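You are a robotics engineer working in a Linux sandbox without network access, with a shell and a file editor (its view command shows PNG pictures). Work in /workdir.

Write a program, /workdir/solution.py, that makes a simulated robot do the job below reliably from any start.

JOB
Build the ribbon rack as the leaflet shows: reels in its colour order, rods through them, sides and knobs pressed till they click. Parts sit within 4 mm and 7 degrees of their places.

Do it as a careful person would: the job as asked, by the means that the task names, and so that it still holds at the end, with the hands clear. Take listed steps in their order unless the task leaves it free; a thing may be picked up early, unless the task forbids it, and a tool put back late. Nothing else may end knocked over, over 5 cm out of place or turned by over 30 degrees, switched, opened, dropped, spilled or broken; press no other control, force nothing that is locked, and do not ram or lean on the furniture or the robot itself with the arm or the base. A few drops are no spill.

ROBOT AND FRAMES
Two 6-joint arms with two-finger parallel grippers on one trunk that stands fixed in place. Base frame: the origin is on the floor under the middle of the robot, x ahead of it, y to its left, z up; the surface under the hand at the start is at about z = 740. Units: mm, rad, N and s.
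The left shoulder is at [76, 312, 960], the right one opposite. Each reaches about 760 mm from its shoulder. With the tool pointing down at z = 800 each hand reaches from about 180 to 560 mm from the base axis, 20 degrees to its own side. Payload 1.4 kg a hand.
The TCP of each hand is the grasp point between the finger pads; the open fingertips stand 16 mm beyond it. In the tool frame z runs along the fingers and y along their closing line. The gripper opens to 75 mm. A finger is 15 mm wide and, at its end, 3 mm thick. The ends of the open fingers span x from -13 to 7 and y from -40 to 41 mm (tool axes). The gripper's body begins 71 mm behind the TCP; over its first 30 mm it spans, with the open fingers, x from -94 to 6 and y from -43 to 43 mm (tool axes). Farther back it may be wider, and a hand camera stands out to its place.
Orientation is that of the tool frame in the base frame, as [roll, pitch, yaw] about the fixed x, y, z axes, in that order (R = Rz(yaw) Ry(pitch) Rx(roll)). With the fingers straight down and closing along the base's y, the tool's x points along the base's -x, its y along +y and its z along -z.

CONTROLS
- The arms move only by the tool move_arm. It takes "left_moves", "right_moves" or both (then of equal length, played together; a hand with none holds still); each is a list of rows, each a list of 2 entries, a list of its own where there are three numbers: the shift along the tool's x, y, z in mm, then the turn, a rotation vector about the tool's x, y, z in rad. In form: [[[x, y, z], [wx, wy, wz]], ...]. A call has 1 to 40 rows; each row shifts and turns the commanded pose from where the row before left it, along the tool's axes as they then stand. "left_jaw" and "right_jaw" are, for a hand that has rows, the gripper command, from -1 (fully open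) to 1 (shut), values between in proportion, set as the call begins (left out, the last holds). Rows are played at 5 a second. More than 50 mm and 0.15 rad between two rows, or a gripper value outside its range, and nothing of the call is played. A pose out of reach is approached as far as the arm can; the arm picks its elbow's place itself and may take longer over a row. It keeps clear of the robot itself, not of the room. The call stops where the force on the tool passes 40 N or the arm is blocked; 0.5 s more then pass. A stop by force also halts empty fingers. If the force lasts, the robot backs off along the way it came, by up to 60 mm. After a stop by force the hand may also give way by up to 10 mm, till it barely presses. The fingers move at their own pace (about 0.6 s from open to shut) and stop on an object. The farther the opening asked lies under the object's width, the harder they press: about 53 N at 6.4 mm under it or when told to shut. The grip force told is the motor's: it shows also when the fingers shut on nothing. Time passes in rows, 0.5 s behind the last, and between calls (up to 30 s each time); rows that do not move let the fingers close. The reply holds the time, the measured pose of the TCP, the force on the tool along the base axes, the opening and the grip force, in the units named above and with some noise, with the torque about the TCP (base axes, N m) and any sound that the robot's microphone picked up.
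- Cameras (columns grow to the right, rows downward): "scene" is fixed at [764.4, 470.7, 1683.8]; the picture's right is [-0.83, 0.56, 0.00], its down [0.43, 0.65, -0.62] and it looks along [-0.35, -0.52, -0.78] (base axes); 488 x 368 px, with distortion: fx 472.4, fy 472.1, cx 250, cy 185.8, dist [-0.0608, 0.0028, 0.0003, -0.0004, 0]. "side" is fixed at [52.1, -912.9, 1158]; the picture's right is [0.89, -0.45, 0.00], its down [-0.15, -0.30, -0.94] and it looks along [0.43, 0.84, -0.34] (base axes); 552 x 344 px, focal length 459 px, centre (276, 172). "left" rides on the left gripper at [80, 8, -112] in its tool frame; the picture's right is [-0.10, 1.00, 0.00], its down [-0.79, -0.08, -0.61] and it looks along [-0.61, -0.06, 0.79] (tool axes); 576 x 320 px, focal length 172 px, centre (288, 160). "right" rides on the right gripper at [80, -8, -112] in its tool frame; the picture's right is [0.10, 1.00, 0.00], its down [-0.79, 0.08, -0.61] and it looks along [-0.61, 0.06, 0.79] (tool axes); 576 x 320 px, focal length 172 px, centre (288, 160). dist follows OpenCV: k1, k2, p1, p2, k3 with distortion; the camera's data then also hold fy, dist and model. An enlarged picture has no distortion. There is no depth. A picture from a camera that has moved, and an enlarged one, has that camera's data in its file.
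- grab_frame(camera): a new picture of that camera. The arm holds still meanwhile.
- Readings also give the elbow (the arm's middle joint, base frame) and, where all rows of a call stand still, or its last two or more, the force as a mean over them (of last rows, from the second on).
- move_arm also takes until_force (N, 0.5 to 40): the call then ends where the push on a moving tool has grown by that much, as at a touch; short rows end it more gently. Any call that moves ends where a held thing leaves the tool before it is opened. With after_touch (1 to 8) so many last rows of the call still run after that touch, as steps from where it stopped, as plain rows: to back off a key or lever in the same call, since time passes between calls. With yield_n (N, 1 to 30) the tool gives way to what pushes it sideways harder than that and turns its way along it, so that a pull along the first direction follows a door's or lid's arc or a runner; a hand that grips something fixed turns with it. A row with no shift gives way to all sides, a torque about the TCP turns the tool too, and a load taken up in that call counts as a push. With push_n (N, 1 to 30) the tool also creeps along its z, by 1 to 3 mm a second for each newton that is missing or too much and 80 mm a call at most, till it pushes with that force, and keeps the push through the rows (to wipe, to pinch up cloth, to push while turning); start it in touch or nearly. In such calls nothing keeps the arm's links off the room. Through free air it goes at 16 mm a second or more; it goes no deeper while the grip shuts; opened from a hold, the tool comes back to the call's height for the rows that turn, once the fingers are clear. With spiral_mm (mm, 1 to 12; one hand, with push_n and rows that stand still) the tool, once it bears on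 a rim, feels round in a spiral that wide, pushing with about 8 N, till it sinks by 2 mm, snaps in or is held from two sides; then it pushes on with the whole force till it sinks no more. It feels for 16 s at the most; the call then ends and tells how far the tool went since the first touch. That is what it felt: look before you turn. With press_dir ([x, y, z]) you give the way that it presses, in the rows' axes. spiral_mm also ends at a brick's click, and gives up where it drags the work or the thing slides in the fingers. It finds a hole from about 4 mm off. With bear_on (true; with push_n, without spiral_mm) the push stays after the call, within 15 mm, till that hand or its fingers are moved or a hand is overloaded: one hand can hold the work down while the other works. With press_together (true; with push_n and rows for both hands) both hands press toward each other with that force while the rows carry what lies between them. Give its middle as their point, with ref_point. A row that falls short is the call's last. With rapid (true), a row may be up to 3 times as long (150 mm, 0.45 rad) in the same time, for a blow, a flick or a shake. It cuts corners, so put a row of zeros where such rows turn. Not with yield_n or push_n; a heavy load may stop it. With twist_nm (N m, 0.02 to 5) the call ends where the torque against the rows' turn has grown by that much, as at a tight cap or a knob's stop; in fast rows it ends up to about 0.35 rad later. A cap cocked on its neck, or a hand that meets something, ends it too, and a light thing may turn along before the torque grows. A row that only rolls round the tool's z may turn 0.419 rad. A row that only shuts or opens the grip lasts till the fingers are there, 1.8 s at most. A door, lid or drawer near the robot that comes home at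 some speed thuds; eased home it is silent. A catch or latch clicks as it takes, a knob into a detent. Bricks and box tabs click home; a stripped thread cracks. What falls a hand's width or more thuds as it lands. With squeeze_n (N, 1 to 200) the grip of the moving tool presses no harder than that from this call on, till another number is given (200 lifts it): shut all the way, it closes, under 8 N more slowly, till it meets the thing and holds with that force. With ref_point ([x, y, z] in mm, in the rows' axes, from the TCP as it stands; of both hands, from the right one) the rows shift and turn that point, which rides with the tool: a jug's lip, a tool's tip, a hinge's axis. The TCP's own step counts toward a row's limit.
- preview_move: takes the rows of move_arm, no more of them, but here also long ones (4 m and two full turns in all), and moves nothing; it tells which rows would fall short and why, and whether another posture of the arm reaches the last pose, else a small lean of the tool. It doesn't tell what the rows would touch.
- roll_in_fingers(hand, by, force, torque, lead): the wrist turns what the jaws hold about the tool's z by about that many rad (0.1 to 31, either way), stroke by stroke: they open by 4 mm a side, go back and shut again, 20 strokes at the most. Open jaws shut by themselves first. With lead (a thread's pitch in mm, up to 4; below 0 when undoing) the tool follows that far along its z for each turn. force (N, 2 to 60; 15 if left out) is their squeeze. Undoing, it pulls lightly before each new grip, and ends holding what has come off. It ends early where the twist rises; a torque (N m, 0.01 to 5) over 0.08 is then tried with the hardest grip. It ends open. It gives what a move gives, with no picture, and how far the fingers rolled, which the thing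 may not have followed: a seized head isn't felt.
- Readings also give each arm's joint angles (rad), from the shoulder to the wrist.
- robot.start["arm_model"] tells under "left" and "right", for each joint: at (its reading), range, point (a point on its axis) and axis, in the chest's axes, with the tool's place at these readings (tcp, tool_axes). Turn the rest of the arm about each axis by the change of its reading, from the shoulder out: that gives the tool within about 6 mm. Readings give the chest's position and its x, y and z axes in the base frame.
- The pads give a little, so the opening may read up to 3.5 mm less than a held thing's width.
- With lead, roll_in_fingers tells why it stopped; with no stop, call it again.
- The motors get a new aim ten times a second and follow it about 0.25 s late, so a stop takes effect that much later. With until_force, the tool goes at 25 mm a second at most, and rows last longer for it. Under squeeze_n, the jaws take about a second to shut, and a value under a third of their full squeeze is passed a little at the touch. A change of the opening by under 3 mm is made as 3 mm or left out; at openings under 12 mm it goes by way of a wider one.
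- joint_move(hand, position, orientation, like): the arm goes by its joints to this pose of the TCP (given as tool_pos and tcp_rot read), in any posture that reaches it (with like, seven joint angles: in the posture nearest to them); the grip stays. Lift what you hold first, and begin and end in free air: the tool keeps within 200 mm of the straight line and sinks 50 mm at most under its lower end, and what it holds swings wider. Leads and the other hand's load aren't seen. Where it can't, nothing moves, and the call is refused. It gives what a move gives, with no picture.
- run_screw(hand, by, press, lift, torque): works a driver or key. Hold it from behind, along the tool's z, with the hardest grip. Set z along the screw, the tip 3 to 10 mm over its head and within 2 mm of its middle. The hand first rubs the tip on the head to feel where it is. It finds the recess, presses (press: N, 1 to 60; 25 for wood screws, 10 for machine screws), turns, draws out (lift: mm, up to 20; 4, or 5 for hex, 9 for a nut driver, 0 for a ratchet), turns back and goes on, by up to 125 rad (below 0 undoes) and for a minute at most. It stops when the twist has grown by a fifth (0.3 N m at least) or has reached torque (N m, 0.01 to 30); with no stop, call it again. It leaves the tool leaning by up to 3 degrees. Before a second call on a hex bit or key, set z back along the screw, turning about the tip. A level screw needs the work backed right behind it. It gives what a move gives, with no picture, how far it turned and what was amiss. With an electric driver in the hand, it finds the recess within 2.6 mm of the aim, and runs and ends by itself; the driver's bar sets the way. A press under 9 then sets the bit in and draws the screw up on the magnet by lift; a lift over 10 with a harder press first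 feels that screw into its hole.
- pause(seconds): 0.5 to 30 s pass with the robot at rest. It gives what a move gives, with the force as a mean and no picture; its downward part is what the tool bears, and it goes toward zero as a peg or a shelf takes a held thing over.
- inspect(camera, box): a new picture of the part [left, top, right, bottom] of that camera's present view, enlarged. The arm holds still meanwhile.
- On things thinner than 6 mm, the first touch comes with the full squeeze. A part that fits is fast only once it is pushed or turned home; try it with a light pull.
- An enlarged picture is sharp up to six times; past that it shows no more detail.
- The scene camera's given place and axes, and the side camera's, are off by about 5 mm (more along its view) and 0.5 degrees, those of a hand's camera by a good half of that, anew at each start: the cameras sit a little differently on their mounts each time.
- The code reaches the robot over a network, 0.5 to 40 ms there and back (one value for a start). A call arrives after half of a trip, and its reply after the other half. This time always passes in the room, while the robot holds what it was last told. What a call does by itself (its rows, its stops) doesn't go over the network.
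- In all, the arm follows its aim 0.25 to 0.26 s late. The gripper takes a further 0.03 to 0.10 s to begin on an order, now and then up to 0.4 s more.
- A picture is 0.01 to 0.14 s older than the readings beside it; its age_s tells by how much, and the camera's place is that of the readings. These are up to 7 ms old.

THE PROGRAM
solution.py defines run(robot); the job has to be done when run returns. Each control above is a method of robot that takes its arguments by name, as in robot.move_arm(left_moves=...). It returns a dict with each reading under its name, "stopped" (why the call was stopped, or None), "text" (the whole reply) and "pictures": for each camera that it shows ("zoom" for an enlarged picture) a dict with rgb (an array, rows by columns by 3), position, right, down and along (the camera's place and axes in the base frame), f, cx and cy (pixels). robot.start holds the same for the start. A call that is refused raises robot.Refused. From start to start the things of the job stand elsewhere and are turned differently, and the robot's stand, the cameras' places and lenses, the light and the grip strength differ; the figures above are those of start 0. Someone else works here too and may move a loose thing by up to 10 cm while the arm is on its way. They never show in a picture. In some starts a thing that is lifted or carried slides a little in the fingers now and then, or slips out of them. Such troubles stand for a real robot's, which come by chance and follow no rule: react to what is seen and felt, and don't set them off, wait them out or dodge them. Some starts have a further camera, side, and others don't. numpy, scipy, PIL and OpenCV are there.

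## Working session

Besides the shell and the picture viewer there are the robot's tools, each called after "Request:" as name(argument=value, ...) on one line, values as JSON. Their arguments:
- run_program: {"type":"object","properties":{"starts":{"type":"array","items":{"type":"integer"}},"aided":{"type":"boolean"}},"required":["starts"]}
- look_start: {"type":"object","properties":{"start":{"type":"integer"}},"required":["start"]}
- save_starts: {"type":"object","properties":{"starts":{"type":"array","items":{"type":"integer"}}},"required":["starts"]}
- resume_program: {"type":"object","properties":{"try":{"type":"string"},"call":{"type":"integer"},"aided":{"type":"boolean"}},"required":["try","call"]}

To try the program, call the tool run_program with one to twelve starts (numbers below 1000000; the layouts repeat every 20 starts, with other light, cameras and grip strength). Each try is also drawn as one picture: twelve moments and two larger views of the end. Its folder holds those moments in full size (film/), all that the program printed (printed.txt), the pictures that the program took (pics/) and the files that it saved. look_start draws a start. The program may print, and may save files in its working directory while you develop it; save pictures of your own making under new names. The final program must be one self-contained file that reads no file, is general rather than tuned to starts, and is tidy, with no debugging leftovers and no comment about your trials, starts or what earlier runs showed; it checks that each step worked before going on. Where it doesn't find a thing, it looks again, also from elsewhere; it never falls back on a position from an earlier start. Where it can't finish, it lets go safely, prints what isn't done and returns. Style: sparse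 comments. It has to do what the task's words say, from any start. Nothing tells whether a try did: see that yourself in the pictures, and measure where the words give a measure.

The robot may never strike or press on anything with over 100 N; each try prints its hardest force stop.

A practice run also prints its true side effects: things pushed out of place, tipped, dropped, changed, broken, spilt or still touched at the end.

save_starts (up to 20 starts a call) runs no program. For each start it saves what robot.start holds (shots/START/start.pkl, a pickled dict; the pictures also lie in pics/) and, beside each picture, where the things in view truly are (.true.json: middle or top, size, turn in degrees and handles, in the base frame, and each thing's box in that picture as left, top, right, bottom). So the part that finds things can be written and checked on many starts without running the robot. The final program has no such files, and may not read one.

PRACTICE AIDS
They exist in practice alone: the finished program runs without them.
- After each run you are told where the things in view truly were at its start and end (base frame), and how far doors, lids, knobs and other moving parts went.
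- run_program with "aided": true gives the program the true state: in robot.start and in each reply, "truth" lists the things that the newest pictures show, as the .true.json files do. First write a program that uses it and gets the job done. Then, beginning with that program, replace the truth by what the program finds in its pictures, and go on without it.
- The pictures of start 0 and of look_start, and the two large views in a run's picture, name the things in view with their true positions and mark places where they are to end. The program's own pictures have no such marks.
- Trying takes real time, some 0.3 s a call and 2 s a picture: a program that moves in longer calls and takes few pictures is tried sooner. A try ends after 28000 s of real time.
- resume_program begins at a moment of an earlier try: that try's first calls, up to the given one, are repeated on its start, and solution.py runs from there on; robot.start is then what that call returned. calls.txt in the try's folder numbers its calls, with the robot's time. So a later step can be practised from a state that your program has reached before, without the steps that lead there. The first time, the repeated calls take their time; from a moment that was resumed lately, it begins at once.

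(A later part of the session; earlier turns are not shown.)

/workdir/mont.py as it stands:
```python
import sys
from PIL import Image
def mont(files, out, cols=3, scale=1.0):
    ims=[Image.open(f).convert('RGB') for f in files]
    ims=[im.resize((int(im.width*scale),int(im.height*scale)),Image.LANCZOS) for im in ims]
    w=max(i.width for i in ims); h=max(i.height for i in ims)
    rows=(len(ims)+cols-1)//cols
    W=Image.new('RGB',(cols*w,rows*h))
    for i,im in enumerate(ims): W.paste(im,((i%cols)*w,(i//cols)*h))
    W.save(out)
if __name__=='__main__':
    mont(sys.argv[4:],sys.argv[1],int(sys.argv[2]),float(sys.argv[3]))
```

View /workdir/v/a.png

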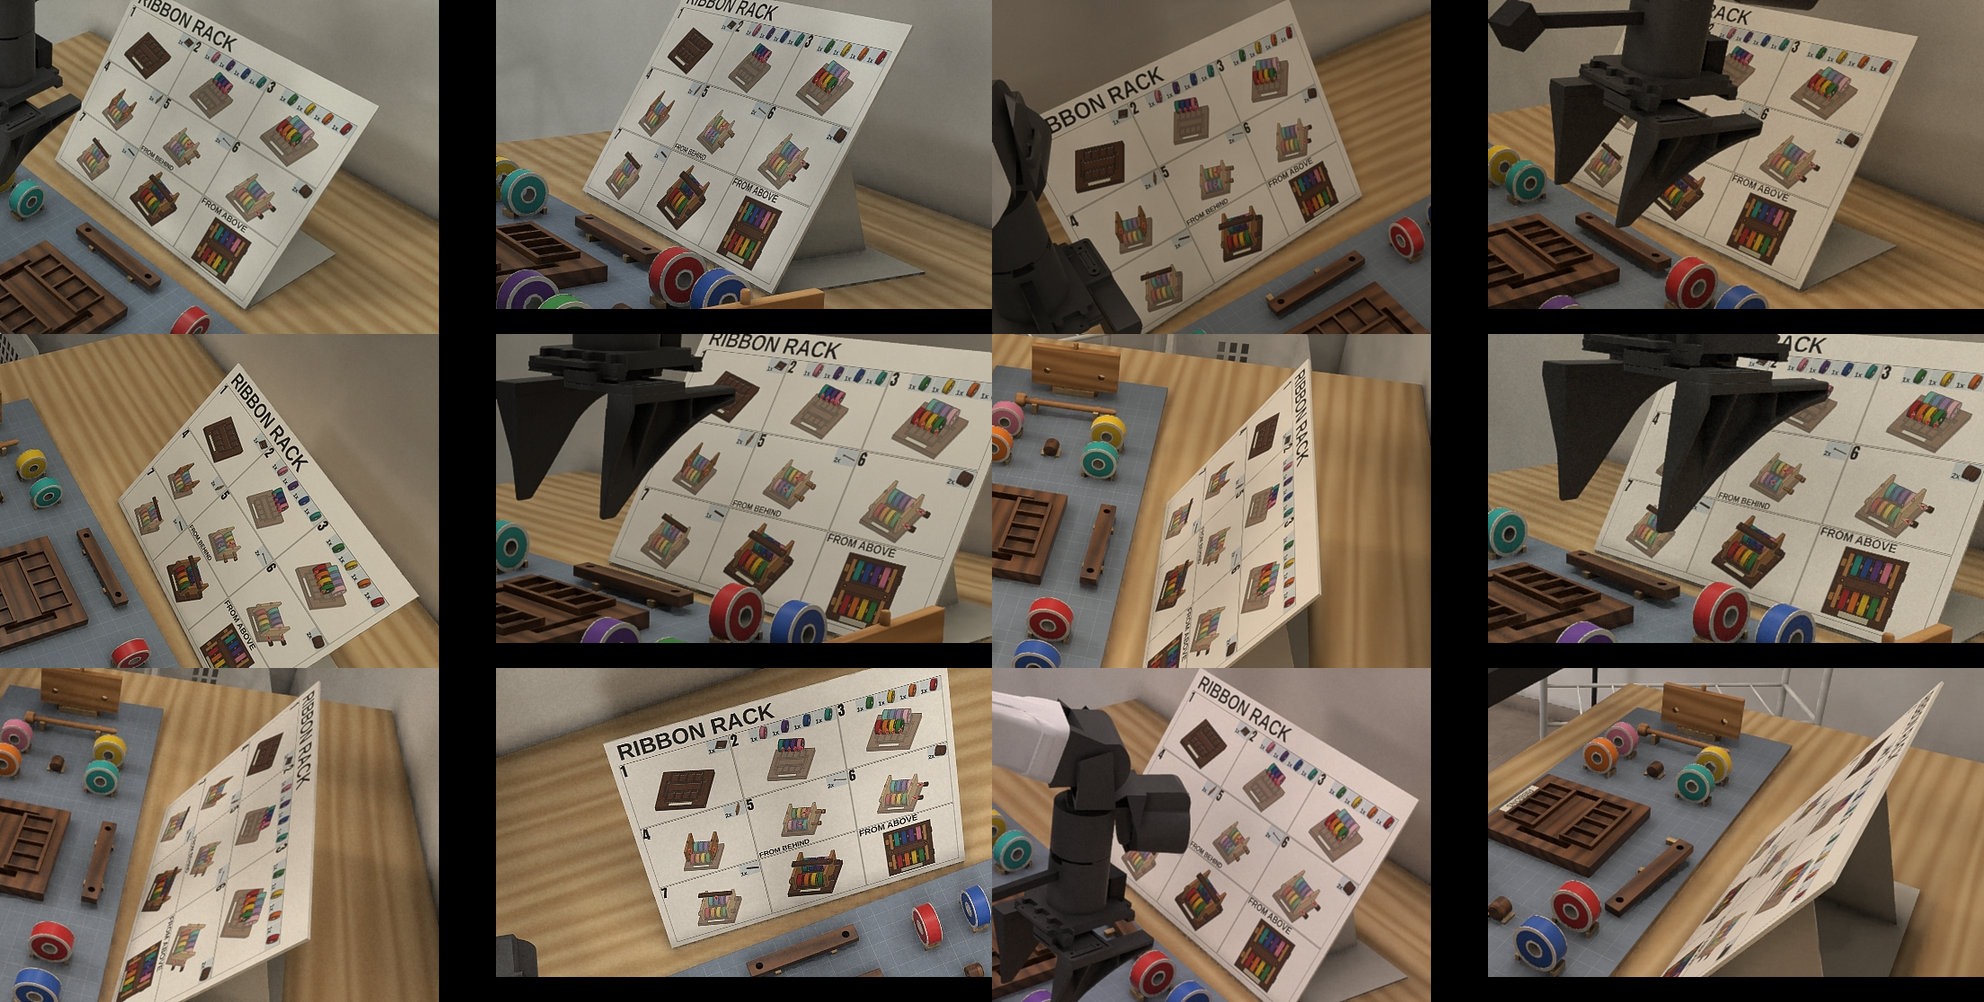

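View /workdir/runs/003_start10/film.png

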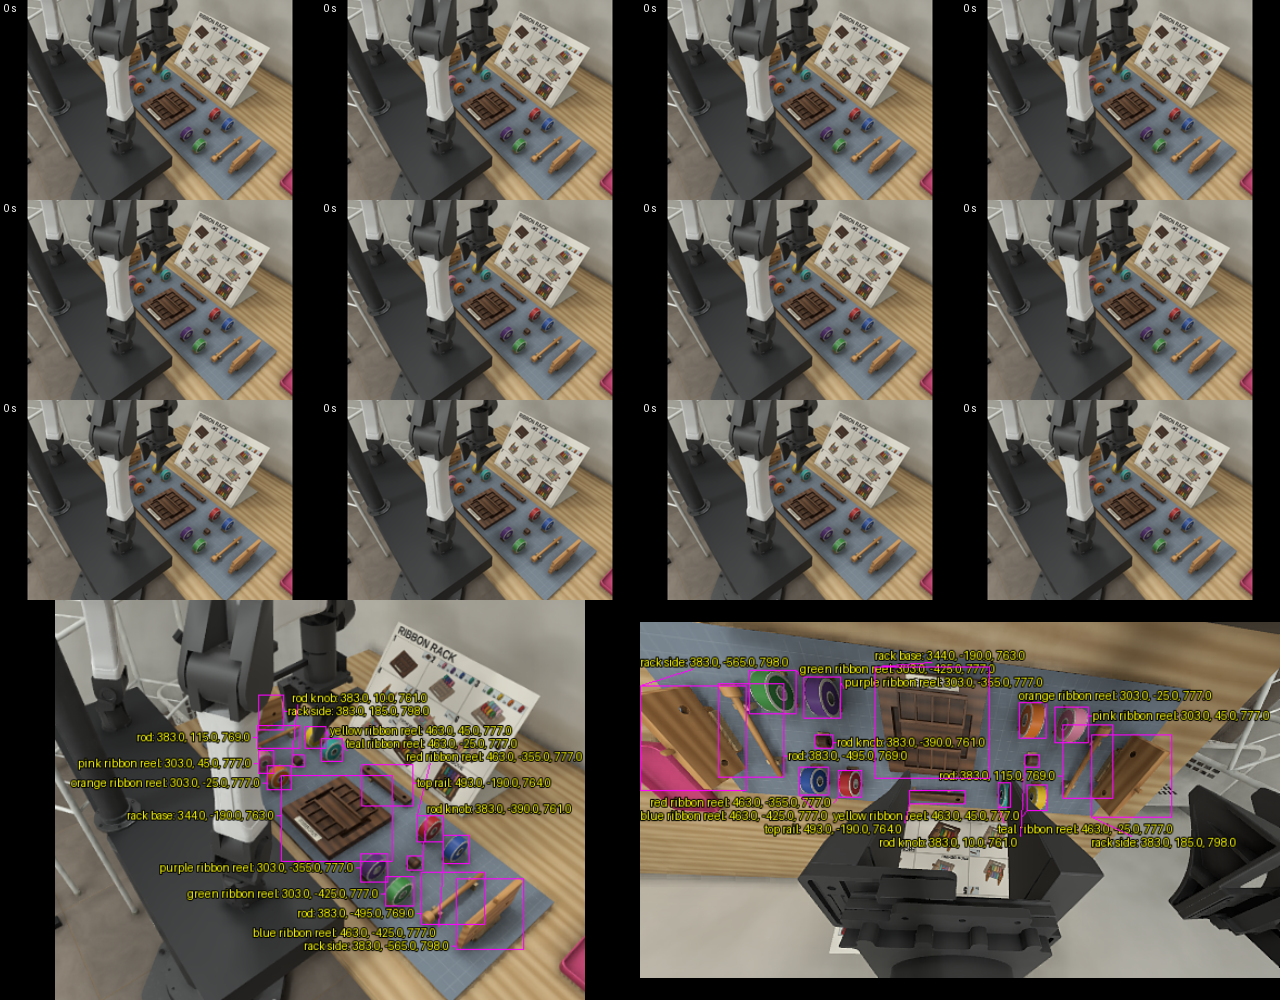

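```bash
cd /workdir
cat > solution.py <<'EOF'
import numpy as np, pickle
def proj(p, X):
    d = np.asarray(X, float) - p["position"]
    z = d @ p["along"]
    x, y = (d @ p["right"]) / z, (d @ p["down"]) / z
    k = 1 + p["dist"][0] * (x*x+y*y) if "dist" in p else 1
    return np.stack([p["cx"] + p["f"] * x * k, p["cy"] + p["f"] * y * k], -1)
def run(robot):
    things = robot.start["truth"]
    b = np.array([x for x in things if x["name"] == "rack base"][0]["centre"])
    up = lambda s: [[-5, 0, 0] , [0, 0, 0]]
    robot.move_arm(left_moves=[[[8, 20, -12], [0, 0, 0]]] * 10, right_moves=[[[8, -20, -12], [0, 0, 0]]] * 10)
    out = []
    regs = {"base": ([0, 0, 0], [90, 86, 14]), "sideL": ([39, 375, 35], [74, 8, 50]), "sideR": ([39, -375, 35], [74, 8, 50]),
            "rodL": ([39, 305, 6], [84, 14, 18]), "rodR": ([39, -305, 6], [84, 14, 18]),
            "kL": ([0, 200, 10], [70, 48, 28]), "kR": ([0, -200, 10], [70, 48, 28]), "rail": ([149, 0, 0], [14, 78, 12])}
    for cam in ("scene", "side"):
        p = robot.start["pictures"][cam]
        h, w = p["rgb"].shape[:2]
        for n, (c, s) in regs.items():
            P = [b + c + np.array(s) * [i, j, k] for i in (-1, 1) for j in (-1, 1) for k in (-1, 1)]
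            uv = proj(p, P)
            box = [max(0, uv[:, 0].min()-3), max(0, uv[:, 1].min()-3), min(w, uv[:, 0].max()+3), min(h, uv[:, 1].max()+3)]
            try:
                r = robot.inspect(camera=cam, box=[int(v) for v in box])
                out.append((cam, n, b, r["pictures"]["zoom"]))
            except robot.Refused as e:
                pass
    pickle.dump(out, open("geo.pkl", "wb"))
EOF
```

```text
(no output)
```

Request:
run_program(starts=[0,6,12], aided=true)

```text
start 0: the program ran to its end; ended at 1 s after 17 calls; force stops 0; side effects: none; picture: runs/004_start0/film.png
truly, at the start (base frame, mm): rod middle [433.0, 165.0, 769.0], turned -90.0 degrees; rod middle [433.0, -445.0, 769.0], turned -90.0 degrees; red ribbon reel middle [513.0, -305.0, 777.0], turned 180.0 degrees; orange ribbon reel middle [353.0, 25.0, 777.0], turned 180.0 degrees; yellow ribbon reel middle [513.0, 95.0, 777.0], turned 180.0 degrees; green ribbon reel middle [353.0, -375.0, 777.0], turned 180.0 degrees; teal ribbon reel middle [513.0, 25.0, 777.0], turned 180.0 degrees; blue ribbon reel middle [513.0, -375.0, 777.0], turned 180.0 degrees; purple ribbon reel middle [353.0, -305.0, 777.0], turned 180.0 degrees; pink ribbon reel middle [353.0, 95.0, 777.0], turned 180.0 degrees; top rail middle [543.0, -140.0, 764.0], turned -90.0 degrees; rack side middle [433.0, 235.0, 798.0], turned -90.0 degrees; rod knob middle [433.0, 60.0, 761.0], turned 0.0 degrees; rack side middle [433.0, -515.0, 798.0], turned -90.0 degrees; rod knob middle [433.0, -340.0, 761.0], turned 0.0 degrees; rack base middle [394.0, -140.0, 763.0], turned -90.0 degrees
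truly, at the end (base frame, mm): rod middle [433.0, 165.0, 769.0], turned -90.0 degrees; rod middle [433.0, -445.0, 769.0], turned -90.0 degrees; red ribbon reel middle [513.0, -305.0, 777.0], turned 180.0 degrees; orange ribbon reel middle [353.0, 25.0, 777.0], turned 180.0 degrees; yellow ribbon reel middle [513.0, 95.0, 777.0], turned 180.0 degrees; green ribbon reel middle [353.0, -375.0, 777.0], turned 180.0 degrees; teal ribbon reel middle [513.0, 25.0, 777.0], turned 180.0 degrees; blue ribbon reel middle [513.0, -375.0, 777.0], turned 180.0 degrees; purple ribbon reel middle [353.0, -305.0, 777.0], turned 180.0 degrees; pink ribbon reel middle [353.0, 95.0, 777.0], turned 180.0 degrees; top rail middle [543.0, -140.0, 764.0], turned -90.0 degrees; rack side middle [433.0, 235.0, 798.0], turned -90.0 degrees; rod knob middle [433.0, 60.0, 761.0], turned 0.0 degrees; rack side middle [433.0, -515.0, 798.0], turned -90.0 degrees; rod knob middle [433.0, -340.0, 761.0], turned 0.0 degrees; rack base middle [394.0, -140.0, 763.0], turned -90.0 degrees

start 6: the program ran to its end; ended at 2 s after 17 calls; force stops 0; side effects: none; picture: runs/004_start6/film.png
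truly, at the start (base frame, mm): rod middle [483.0, 215.0, 769.0], turned -90.0 degrees; rod middle [483.0, -395.0, 769.0], turned -90.0 degrees; red ribbon reel middle [563.0, -255.0, 777.0], turned 180.0 degrees; orange ribbon reel middle [403.0, 75.0, 777.0], turned 180.0 degrees; yellow ribbon reel middle [563.0, 145.0, 777.0], turned 180.0 degrees; green ribbon reel middle [403.0, -325.0, 777.0], turned 180.0 degrees; teal ribbon reel middle [563.0, 75.0, 777.0], turned 180.0 degrees; blue ribbon reel middle [563.0, -325.0, 777.0], turned 180.0 degrees; purple ribbon reel middle [403.0, -255.0, 777.0], turned 180.0 degrees; pink ribbon reel middle [403.0, 145.0, 777.0], turned 180.0 degrees; top rail middle [313.0, -249.0, 746.0], turned -83.0 degrees; rack side middle [483.0, 285.0, 798.0], turned -90.0 degrees; rod knob middle [483.0, 110.0, 761.0], turned 0.0 degrees; rack side middle [483.0, -465.0, 798.0], turned -90.0 degrees; rod knob middle [483.0, -290.0, 761.0], turned 0.0 degrees; rack base middle [444.0, -90.0, 763.0], turned -90.0 degrees
truly, at the end (base frame, mm): rod middle [483.0, 215.0, 769.0], turned -90.0 degrees; rod middle [483.0, -395.0, 769.0], turned -90.0 degrees; red ribbon reel middle [563.0, -255.0, 777.0], turned 180.0 degrees; orange ribbon reel middle [403.0, 75.0, 777.0], turned 180.0 degrees; yellow ribbon reel middle [563.0, 145.0, 777.0], turned 180.0 degrees; green ribbon reel middle [403.0, -325.0, 777.0], turned 180.0 degrees; teal ribbon reel middle [563.0, 75.0, 777.0], turned 180.0 degrees; blue ribbon reel middle [563.0, -325.0, 777.0], turned 180.0 degrees; purple ribbon reel middle [403.0, -255.0, 777.0], turned 180.0 degrees; pink ribbon reel middle [403.0, 145.0, 777.0], turned 180.0 degrees; top rail middle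 [313.0, -249.0, 746.0], turned -83.0 degrees; rack side middle [483.0, 285.0, 798.0], turned -90.0 degrees; rod knob middle [483.0, 110.0, 761.0], turned 0.0 degrees; rack side middle [483.0, -465.0, 798.0], turned -90.0 degrees; rod knob middle [483.0, -290.0, 761.0], turned 0.0 degrees; pincushion middle [378.0, -850.0, 757.0], turned -90.0 degrees

start 12: the program ran to its end; ended at 2 s after 17 calls; force stops 0; side effects: none; picture: runs/004_start12/film.png
truly, at the start (base frame, mm): rod middle [433.0, 165.0, 769.0], turned -90.0 degrees; rod middle [433.0, -445.0, 769.0], turned -90.0 degrees; red ribbon reel middle [513.0, -305.0, 777.0], turned 180.0 degrees; orange ribbon reel middle [353.0, 25.0, 777.0], turned 180.0 degrees; yellow ribbon reel middle [513.0, 95.0, 777.0], turned 180.0 degrees; green ribbon reel middle [353.0, -375.0, 777.0], turned 180.0 degrees; teal ribbon reel middle [513.0, 25.0, 777.0], turned 180.0 degrees; blue ribbon reel middle [513.0, -375.0, 777.0], turned 180.0 degrees; purple ribbon reel middle [353.0, -305.0, 777.0], turned 180.0 degrees; pink ribbon reel middle [353.0, 95.0, 777.0], turned 180.0 degrees; top rail middle [543.0, -140.0, 764.0], turned -90.0 degrees; rack side middle [433.0, 235.0, 798.0], turned -90.0 degrees; rod knob middle [433.0, 60.0, 761.0], turned 0.0 degrees; rack side middle [433.0, -515.0, 798.0], turned -90.0 degrees; rod knob middle [433.0, -340.0, 761.0], turned 0.0 degrees; rack base middle [394.0, -140.0, 763.0], turned -90.0 degrees
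truly, at the end (base frame, mm): rod middle [433.0, 165.0, 769.0], turned -90.0 degrees; rod middle [433.0, -445.0, 769.0], turned -90.0 degrees; red ribbon reel middle [513.0, -305.0, 777.0], turned 180.0 degrees; orange ribbon reel middle [353.0, 25.0, 777.0], turned 180.0 degrees; yellow ribbon reel middle [513.0, 95.0, 777.0], turned 180.0 degrees; green ribbon reel middle [353.0, -375.0, 777.0], turned 180.0 degrees; teal ribbon reel middle [513.0, 25.0, 777.0], turned 180.0 degrees; blue ribbon reel middle [513.0, -375.0, 777.0], turned 180.0 degrees; purple ribbon reel middle [353.0, -305.0, 777.0], turned 180.0 degrees; pink ribbon reel middle [353.0, 95.0, 777.0], turned 180.0 degrees; top rail middle [543.0, -140.0, 764.0], turned -90.0 degrees; rack side middle [433.0, 235.0, 798.0], turned -90.0 degrees; rod knob middle [433.0, 60.0, 761.0], turned 0.0 degrees; rack side middle [433.0, -515.0, 798.0], turned -90.0 degrees; rod knob middle [433.0, -340.0, 761.0], turned 0.0 degrees
```

```bash
cd /workdir; cat runs/004_start0/calls.txt | head -3; ls runs/004_start0/ runs/004_start0/pics | head -30; python3 mont.py v/a.png 4 0.9 runs/004_start6/pics/*zoom*.png
```

```text
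1 0.9 s move_arm
2 1.0 s inspect
3 1.0 s inspect
runs/004_start0/:
calls.txt
film
film.png
geo.pkl
pics
printed.txt
solution.py

runs/004_start0/pics:
000_left.json
000_left.png
000_right.json
000_right.png
000_scene.json
000_scene.png
000_side.json
000_side.png
002_zoom.json
002_zoom.png
003_zoom.json
003_zoom.png
004_zoom.json
004_zoom.png
005_zoom.json
005_zoom.png
006_zoom.json
006_zoom.png
007_zoom.json
007_zoom.png
```

View /workdir/v/a.png

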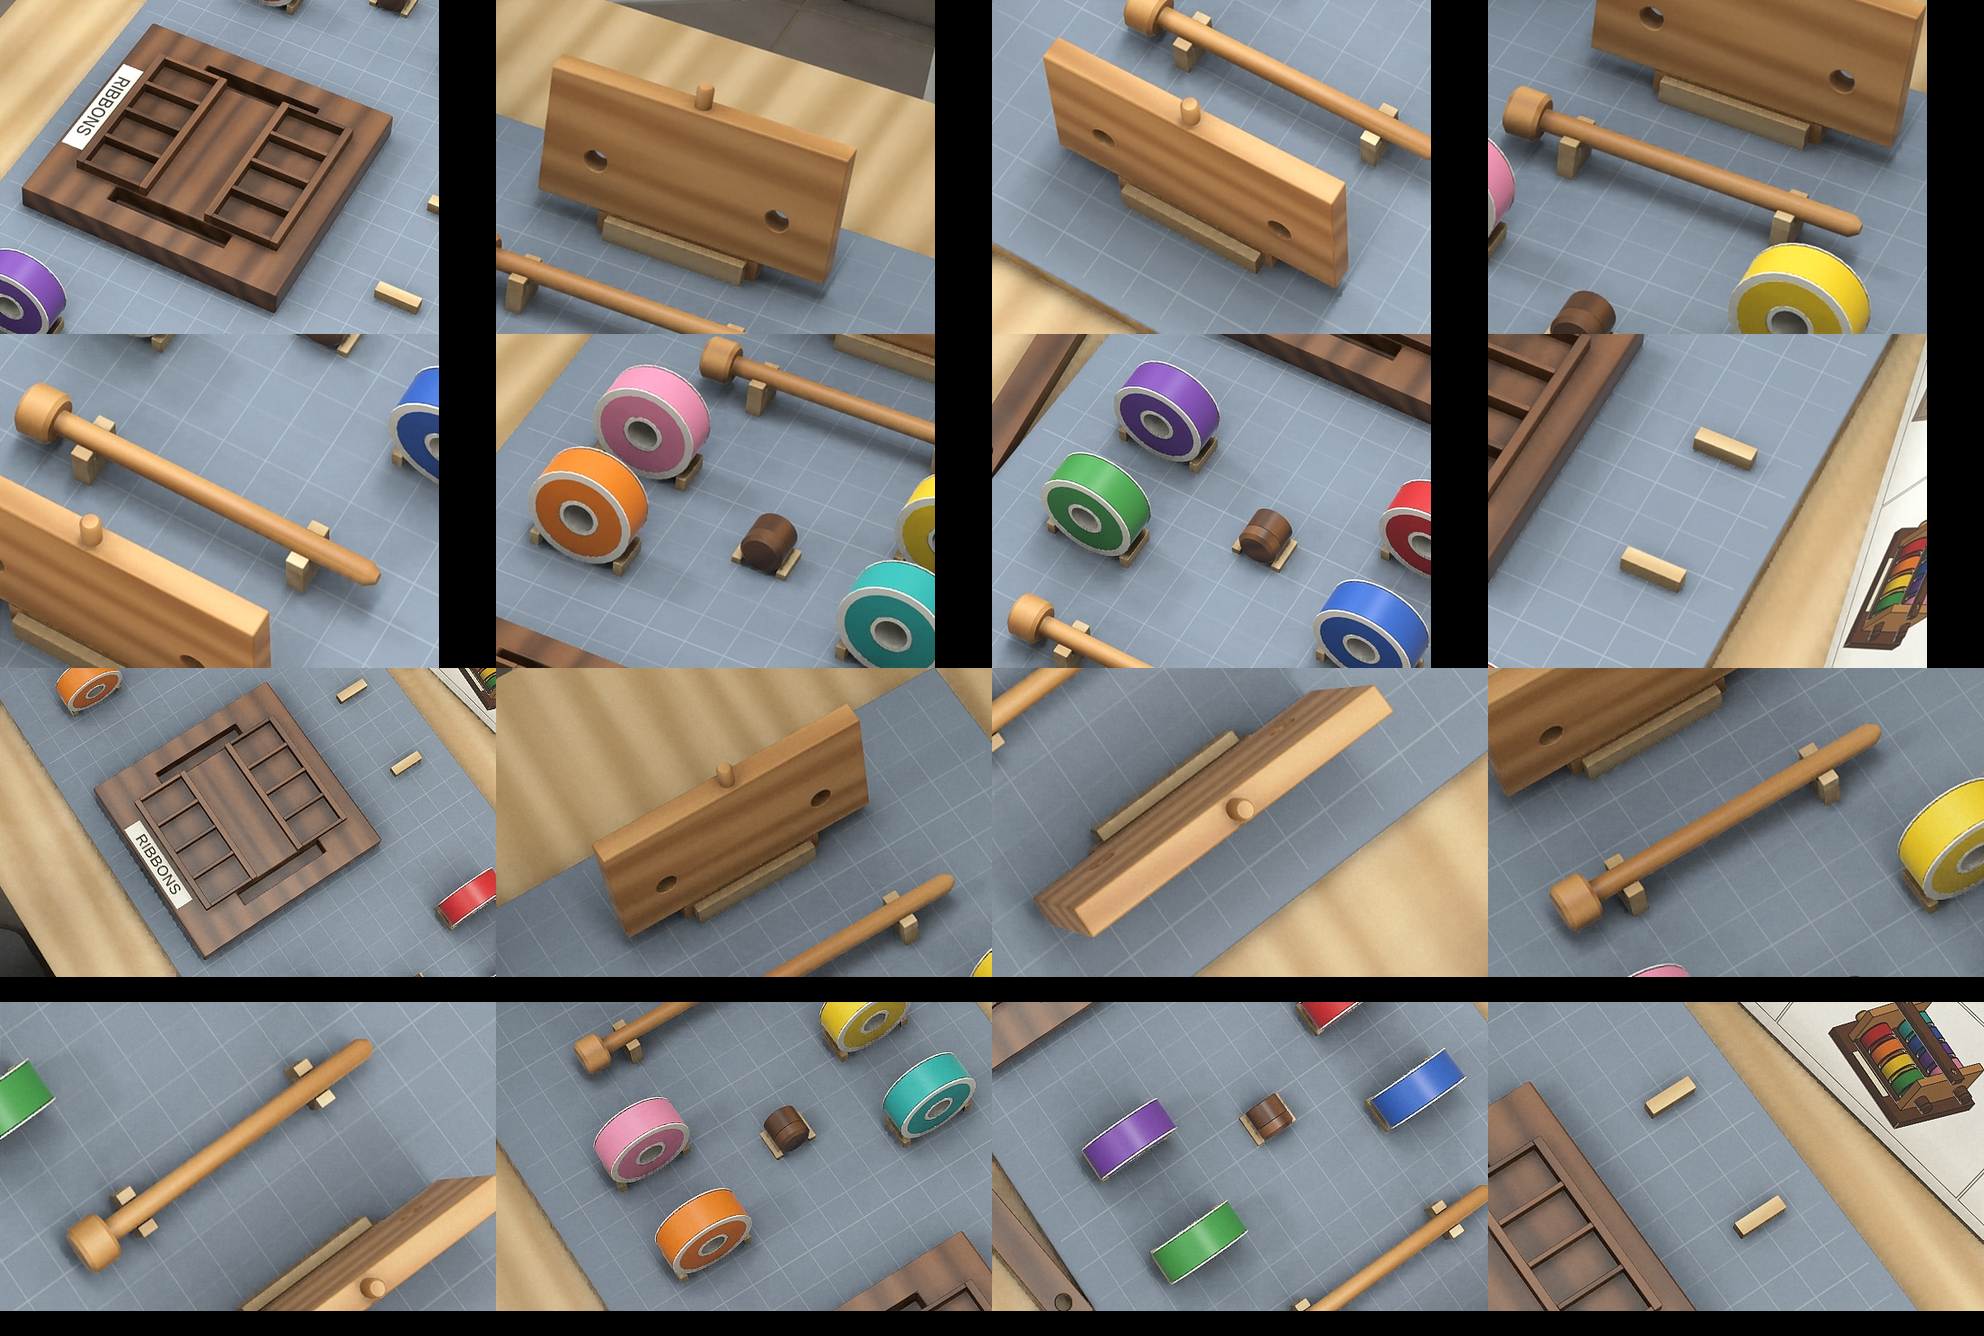

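```bash
cd /workdir; cat > rect.py <<'EOF'
import numpy as np, pickle, cv2
def proj(p, X):
    d = np.asarray(X, float) - p["position"]
    z = d @ p["along"]
    return np.stack([p["cx"] + p["f"] * (d @ p["right"]) / z, p["cy"] + p["f"] * (d @ p["down"]) / z], -1)
def rect(p, o, u, v, ur, vr, s=4, grid=10):
    U, V = np.meshgrid(np.arange(ur[0], ur[1], 1 / s), np.arange(vr[0], vr[1], 1 / s))
    X = np.array(o) + U[..., None] * np.array(u) + V[..., None] * np.array(v)
    uv = proj(p, X).astype(np.float32) - 0.5
    im = cv2.remap(p['rgb'], uv[..., 0], uv[..., 1], cv2.INTER_CUBIC)
    im = np.clip(255*(im/255.)**0.75,0,255).astype(np.uint8)
    for a in range(int(np.ceil(ur[0] / grid)) * grid, ur[1], grid):
        x = int((a - ur[0]) * s); cv2.line(im, (x, 0), (x, 8), (255, 255, 0)); 
        if a%(2*grid)==0: cv2.putText(im, str(a), (x - 10, 20), 0, 0.38, (255, 255, 0))
    for a in range(int(np.ceil(vr[0] / grid)) * grid, vr[1], grid):
        y = int((a - vr[0]) * s); cv2.line(im, (0, y), (8, y), (255, 255, 0)); 
        if a%(2*grid)==0: cv2.putText(im, str(a), (10, y + 4), 0, 0.38, (255, 255, 0))
    return im
def G(s): return {(c, n): (b, p) for c, n, b, p in pickle.load(open(f'runs/004_start{s}/geo.pkl', 'rb'))}
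if __name__ == '__main__':
    g = G(6)
    b, p = g['side', 'base']; o = np.array([b[0], b[1], 776])
    a = rect(p, o, (1, 0, 0), (0, -1, 0), (-110, 110), (-110, 110))
    b, p = g['scene', 'base']
    c = rect(p, o, (1, 0, 0), (0, -1, 0), (-110, 110), (-110, 110))
    cv2.imwrite('v/a.png', np.hstack([a, c])[..., ::-1])
    b, p = g['scene', 'sideL']; o = np.array([b[0] + 39, b[1] + 375 - 6, 750])
    a = rect(p, o, (1, 0, 0), (0, 0, -1), (-90, 90), (-110, 10), s=5)
    b, p = g['scene', 'rodL']; o = np.array([b[0] + 39, b[1] + 305, 769])
    d = (p['position'] - o); d[0] = 0; d /= np.linalg.norm(d); v = np.cross(d, (1, 0, 0))
    c = rect(p, o, (1, 0, 0), -v, (-90, 90), (-30, 30), s=5)
    b, p = g['side', 'rodR']; o = np.array([b[0] + 39, b[1] - 305, 769])
    d = (p['position'] - o); d[0] = 0; d /= np.linalg.norm(d); v = np.cross(d, (1, 0, 0))
    e = rect(p, o, (1, 0, 0), -v, (-90, 90), (-30, 30), s=5)
    cv2.imwrite('v/b.png', np.hstack([a, np.vstack([c, e])])[..., ::-1])
EOF
python3 rect.py
```

```text
(no output)
```

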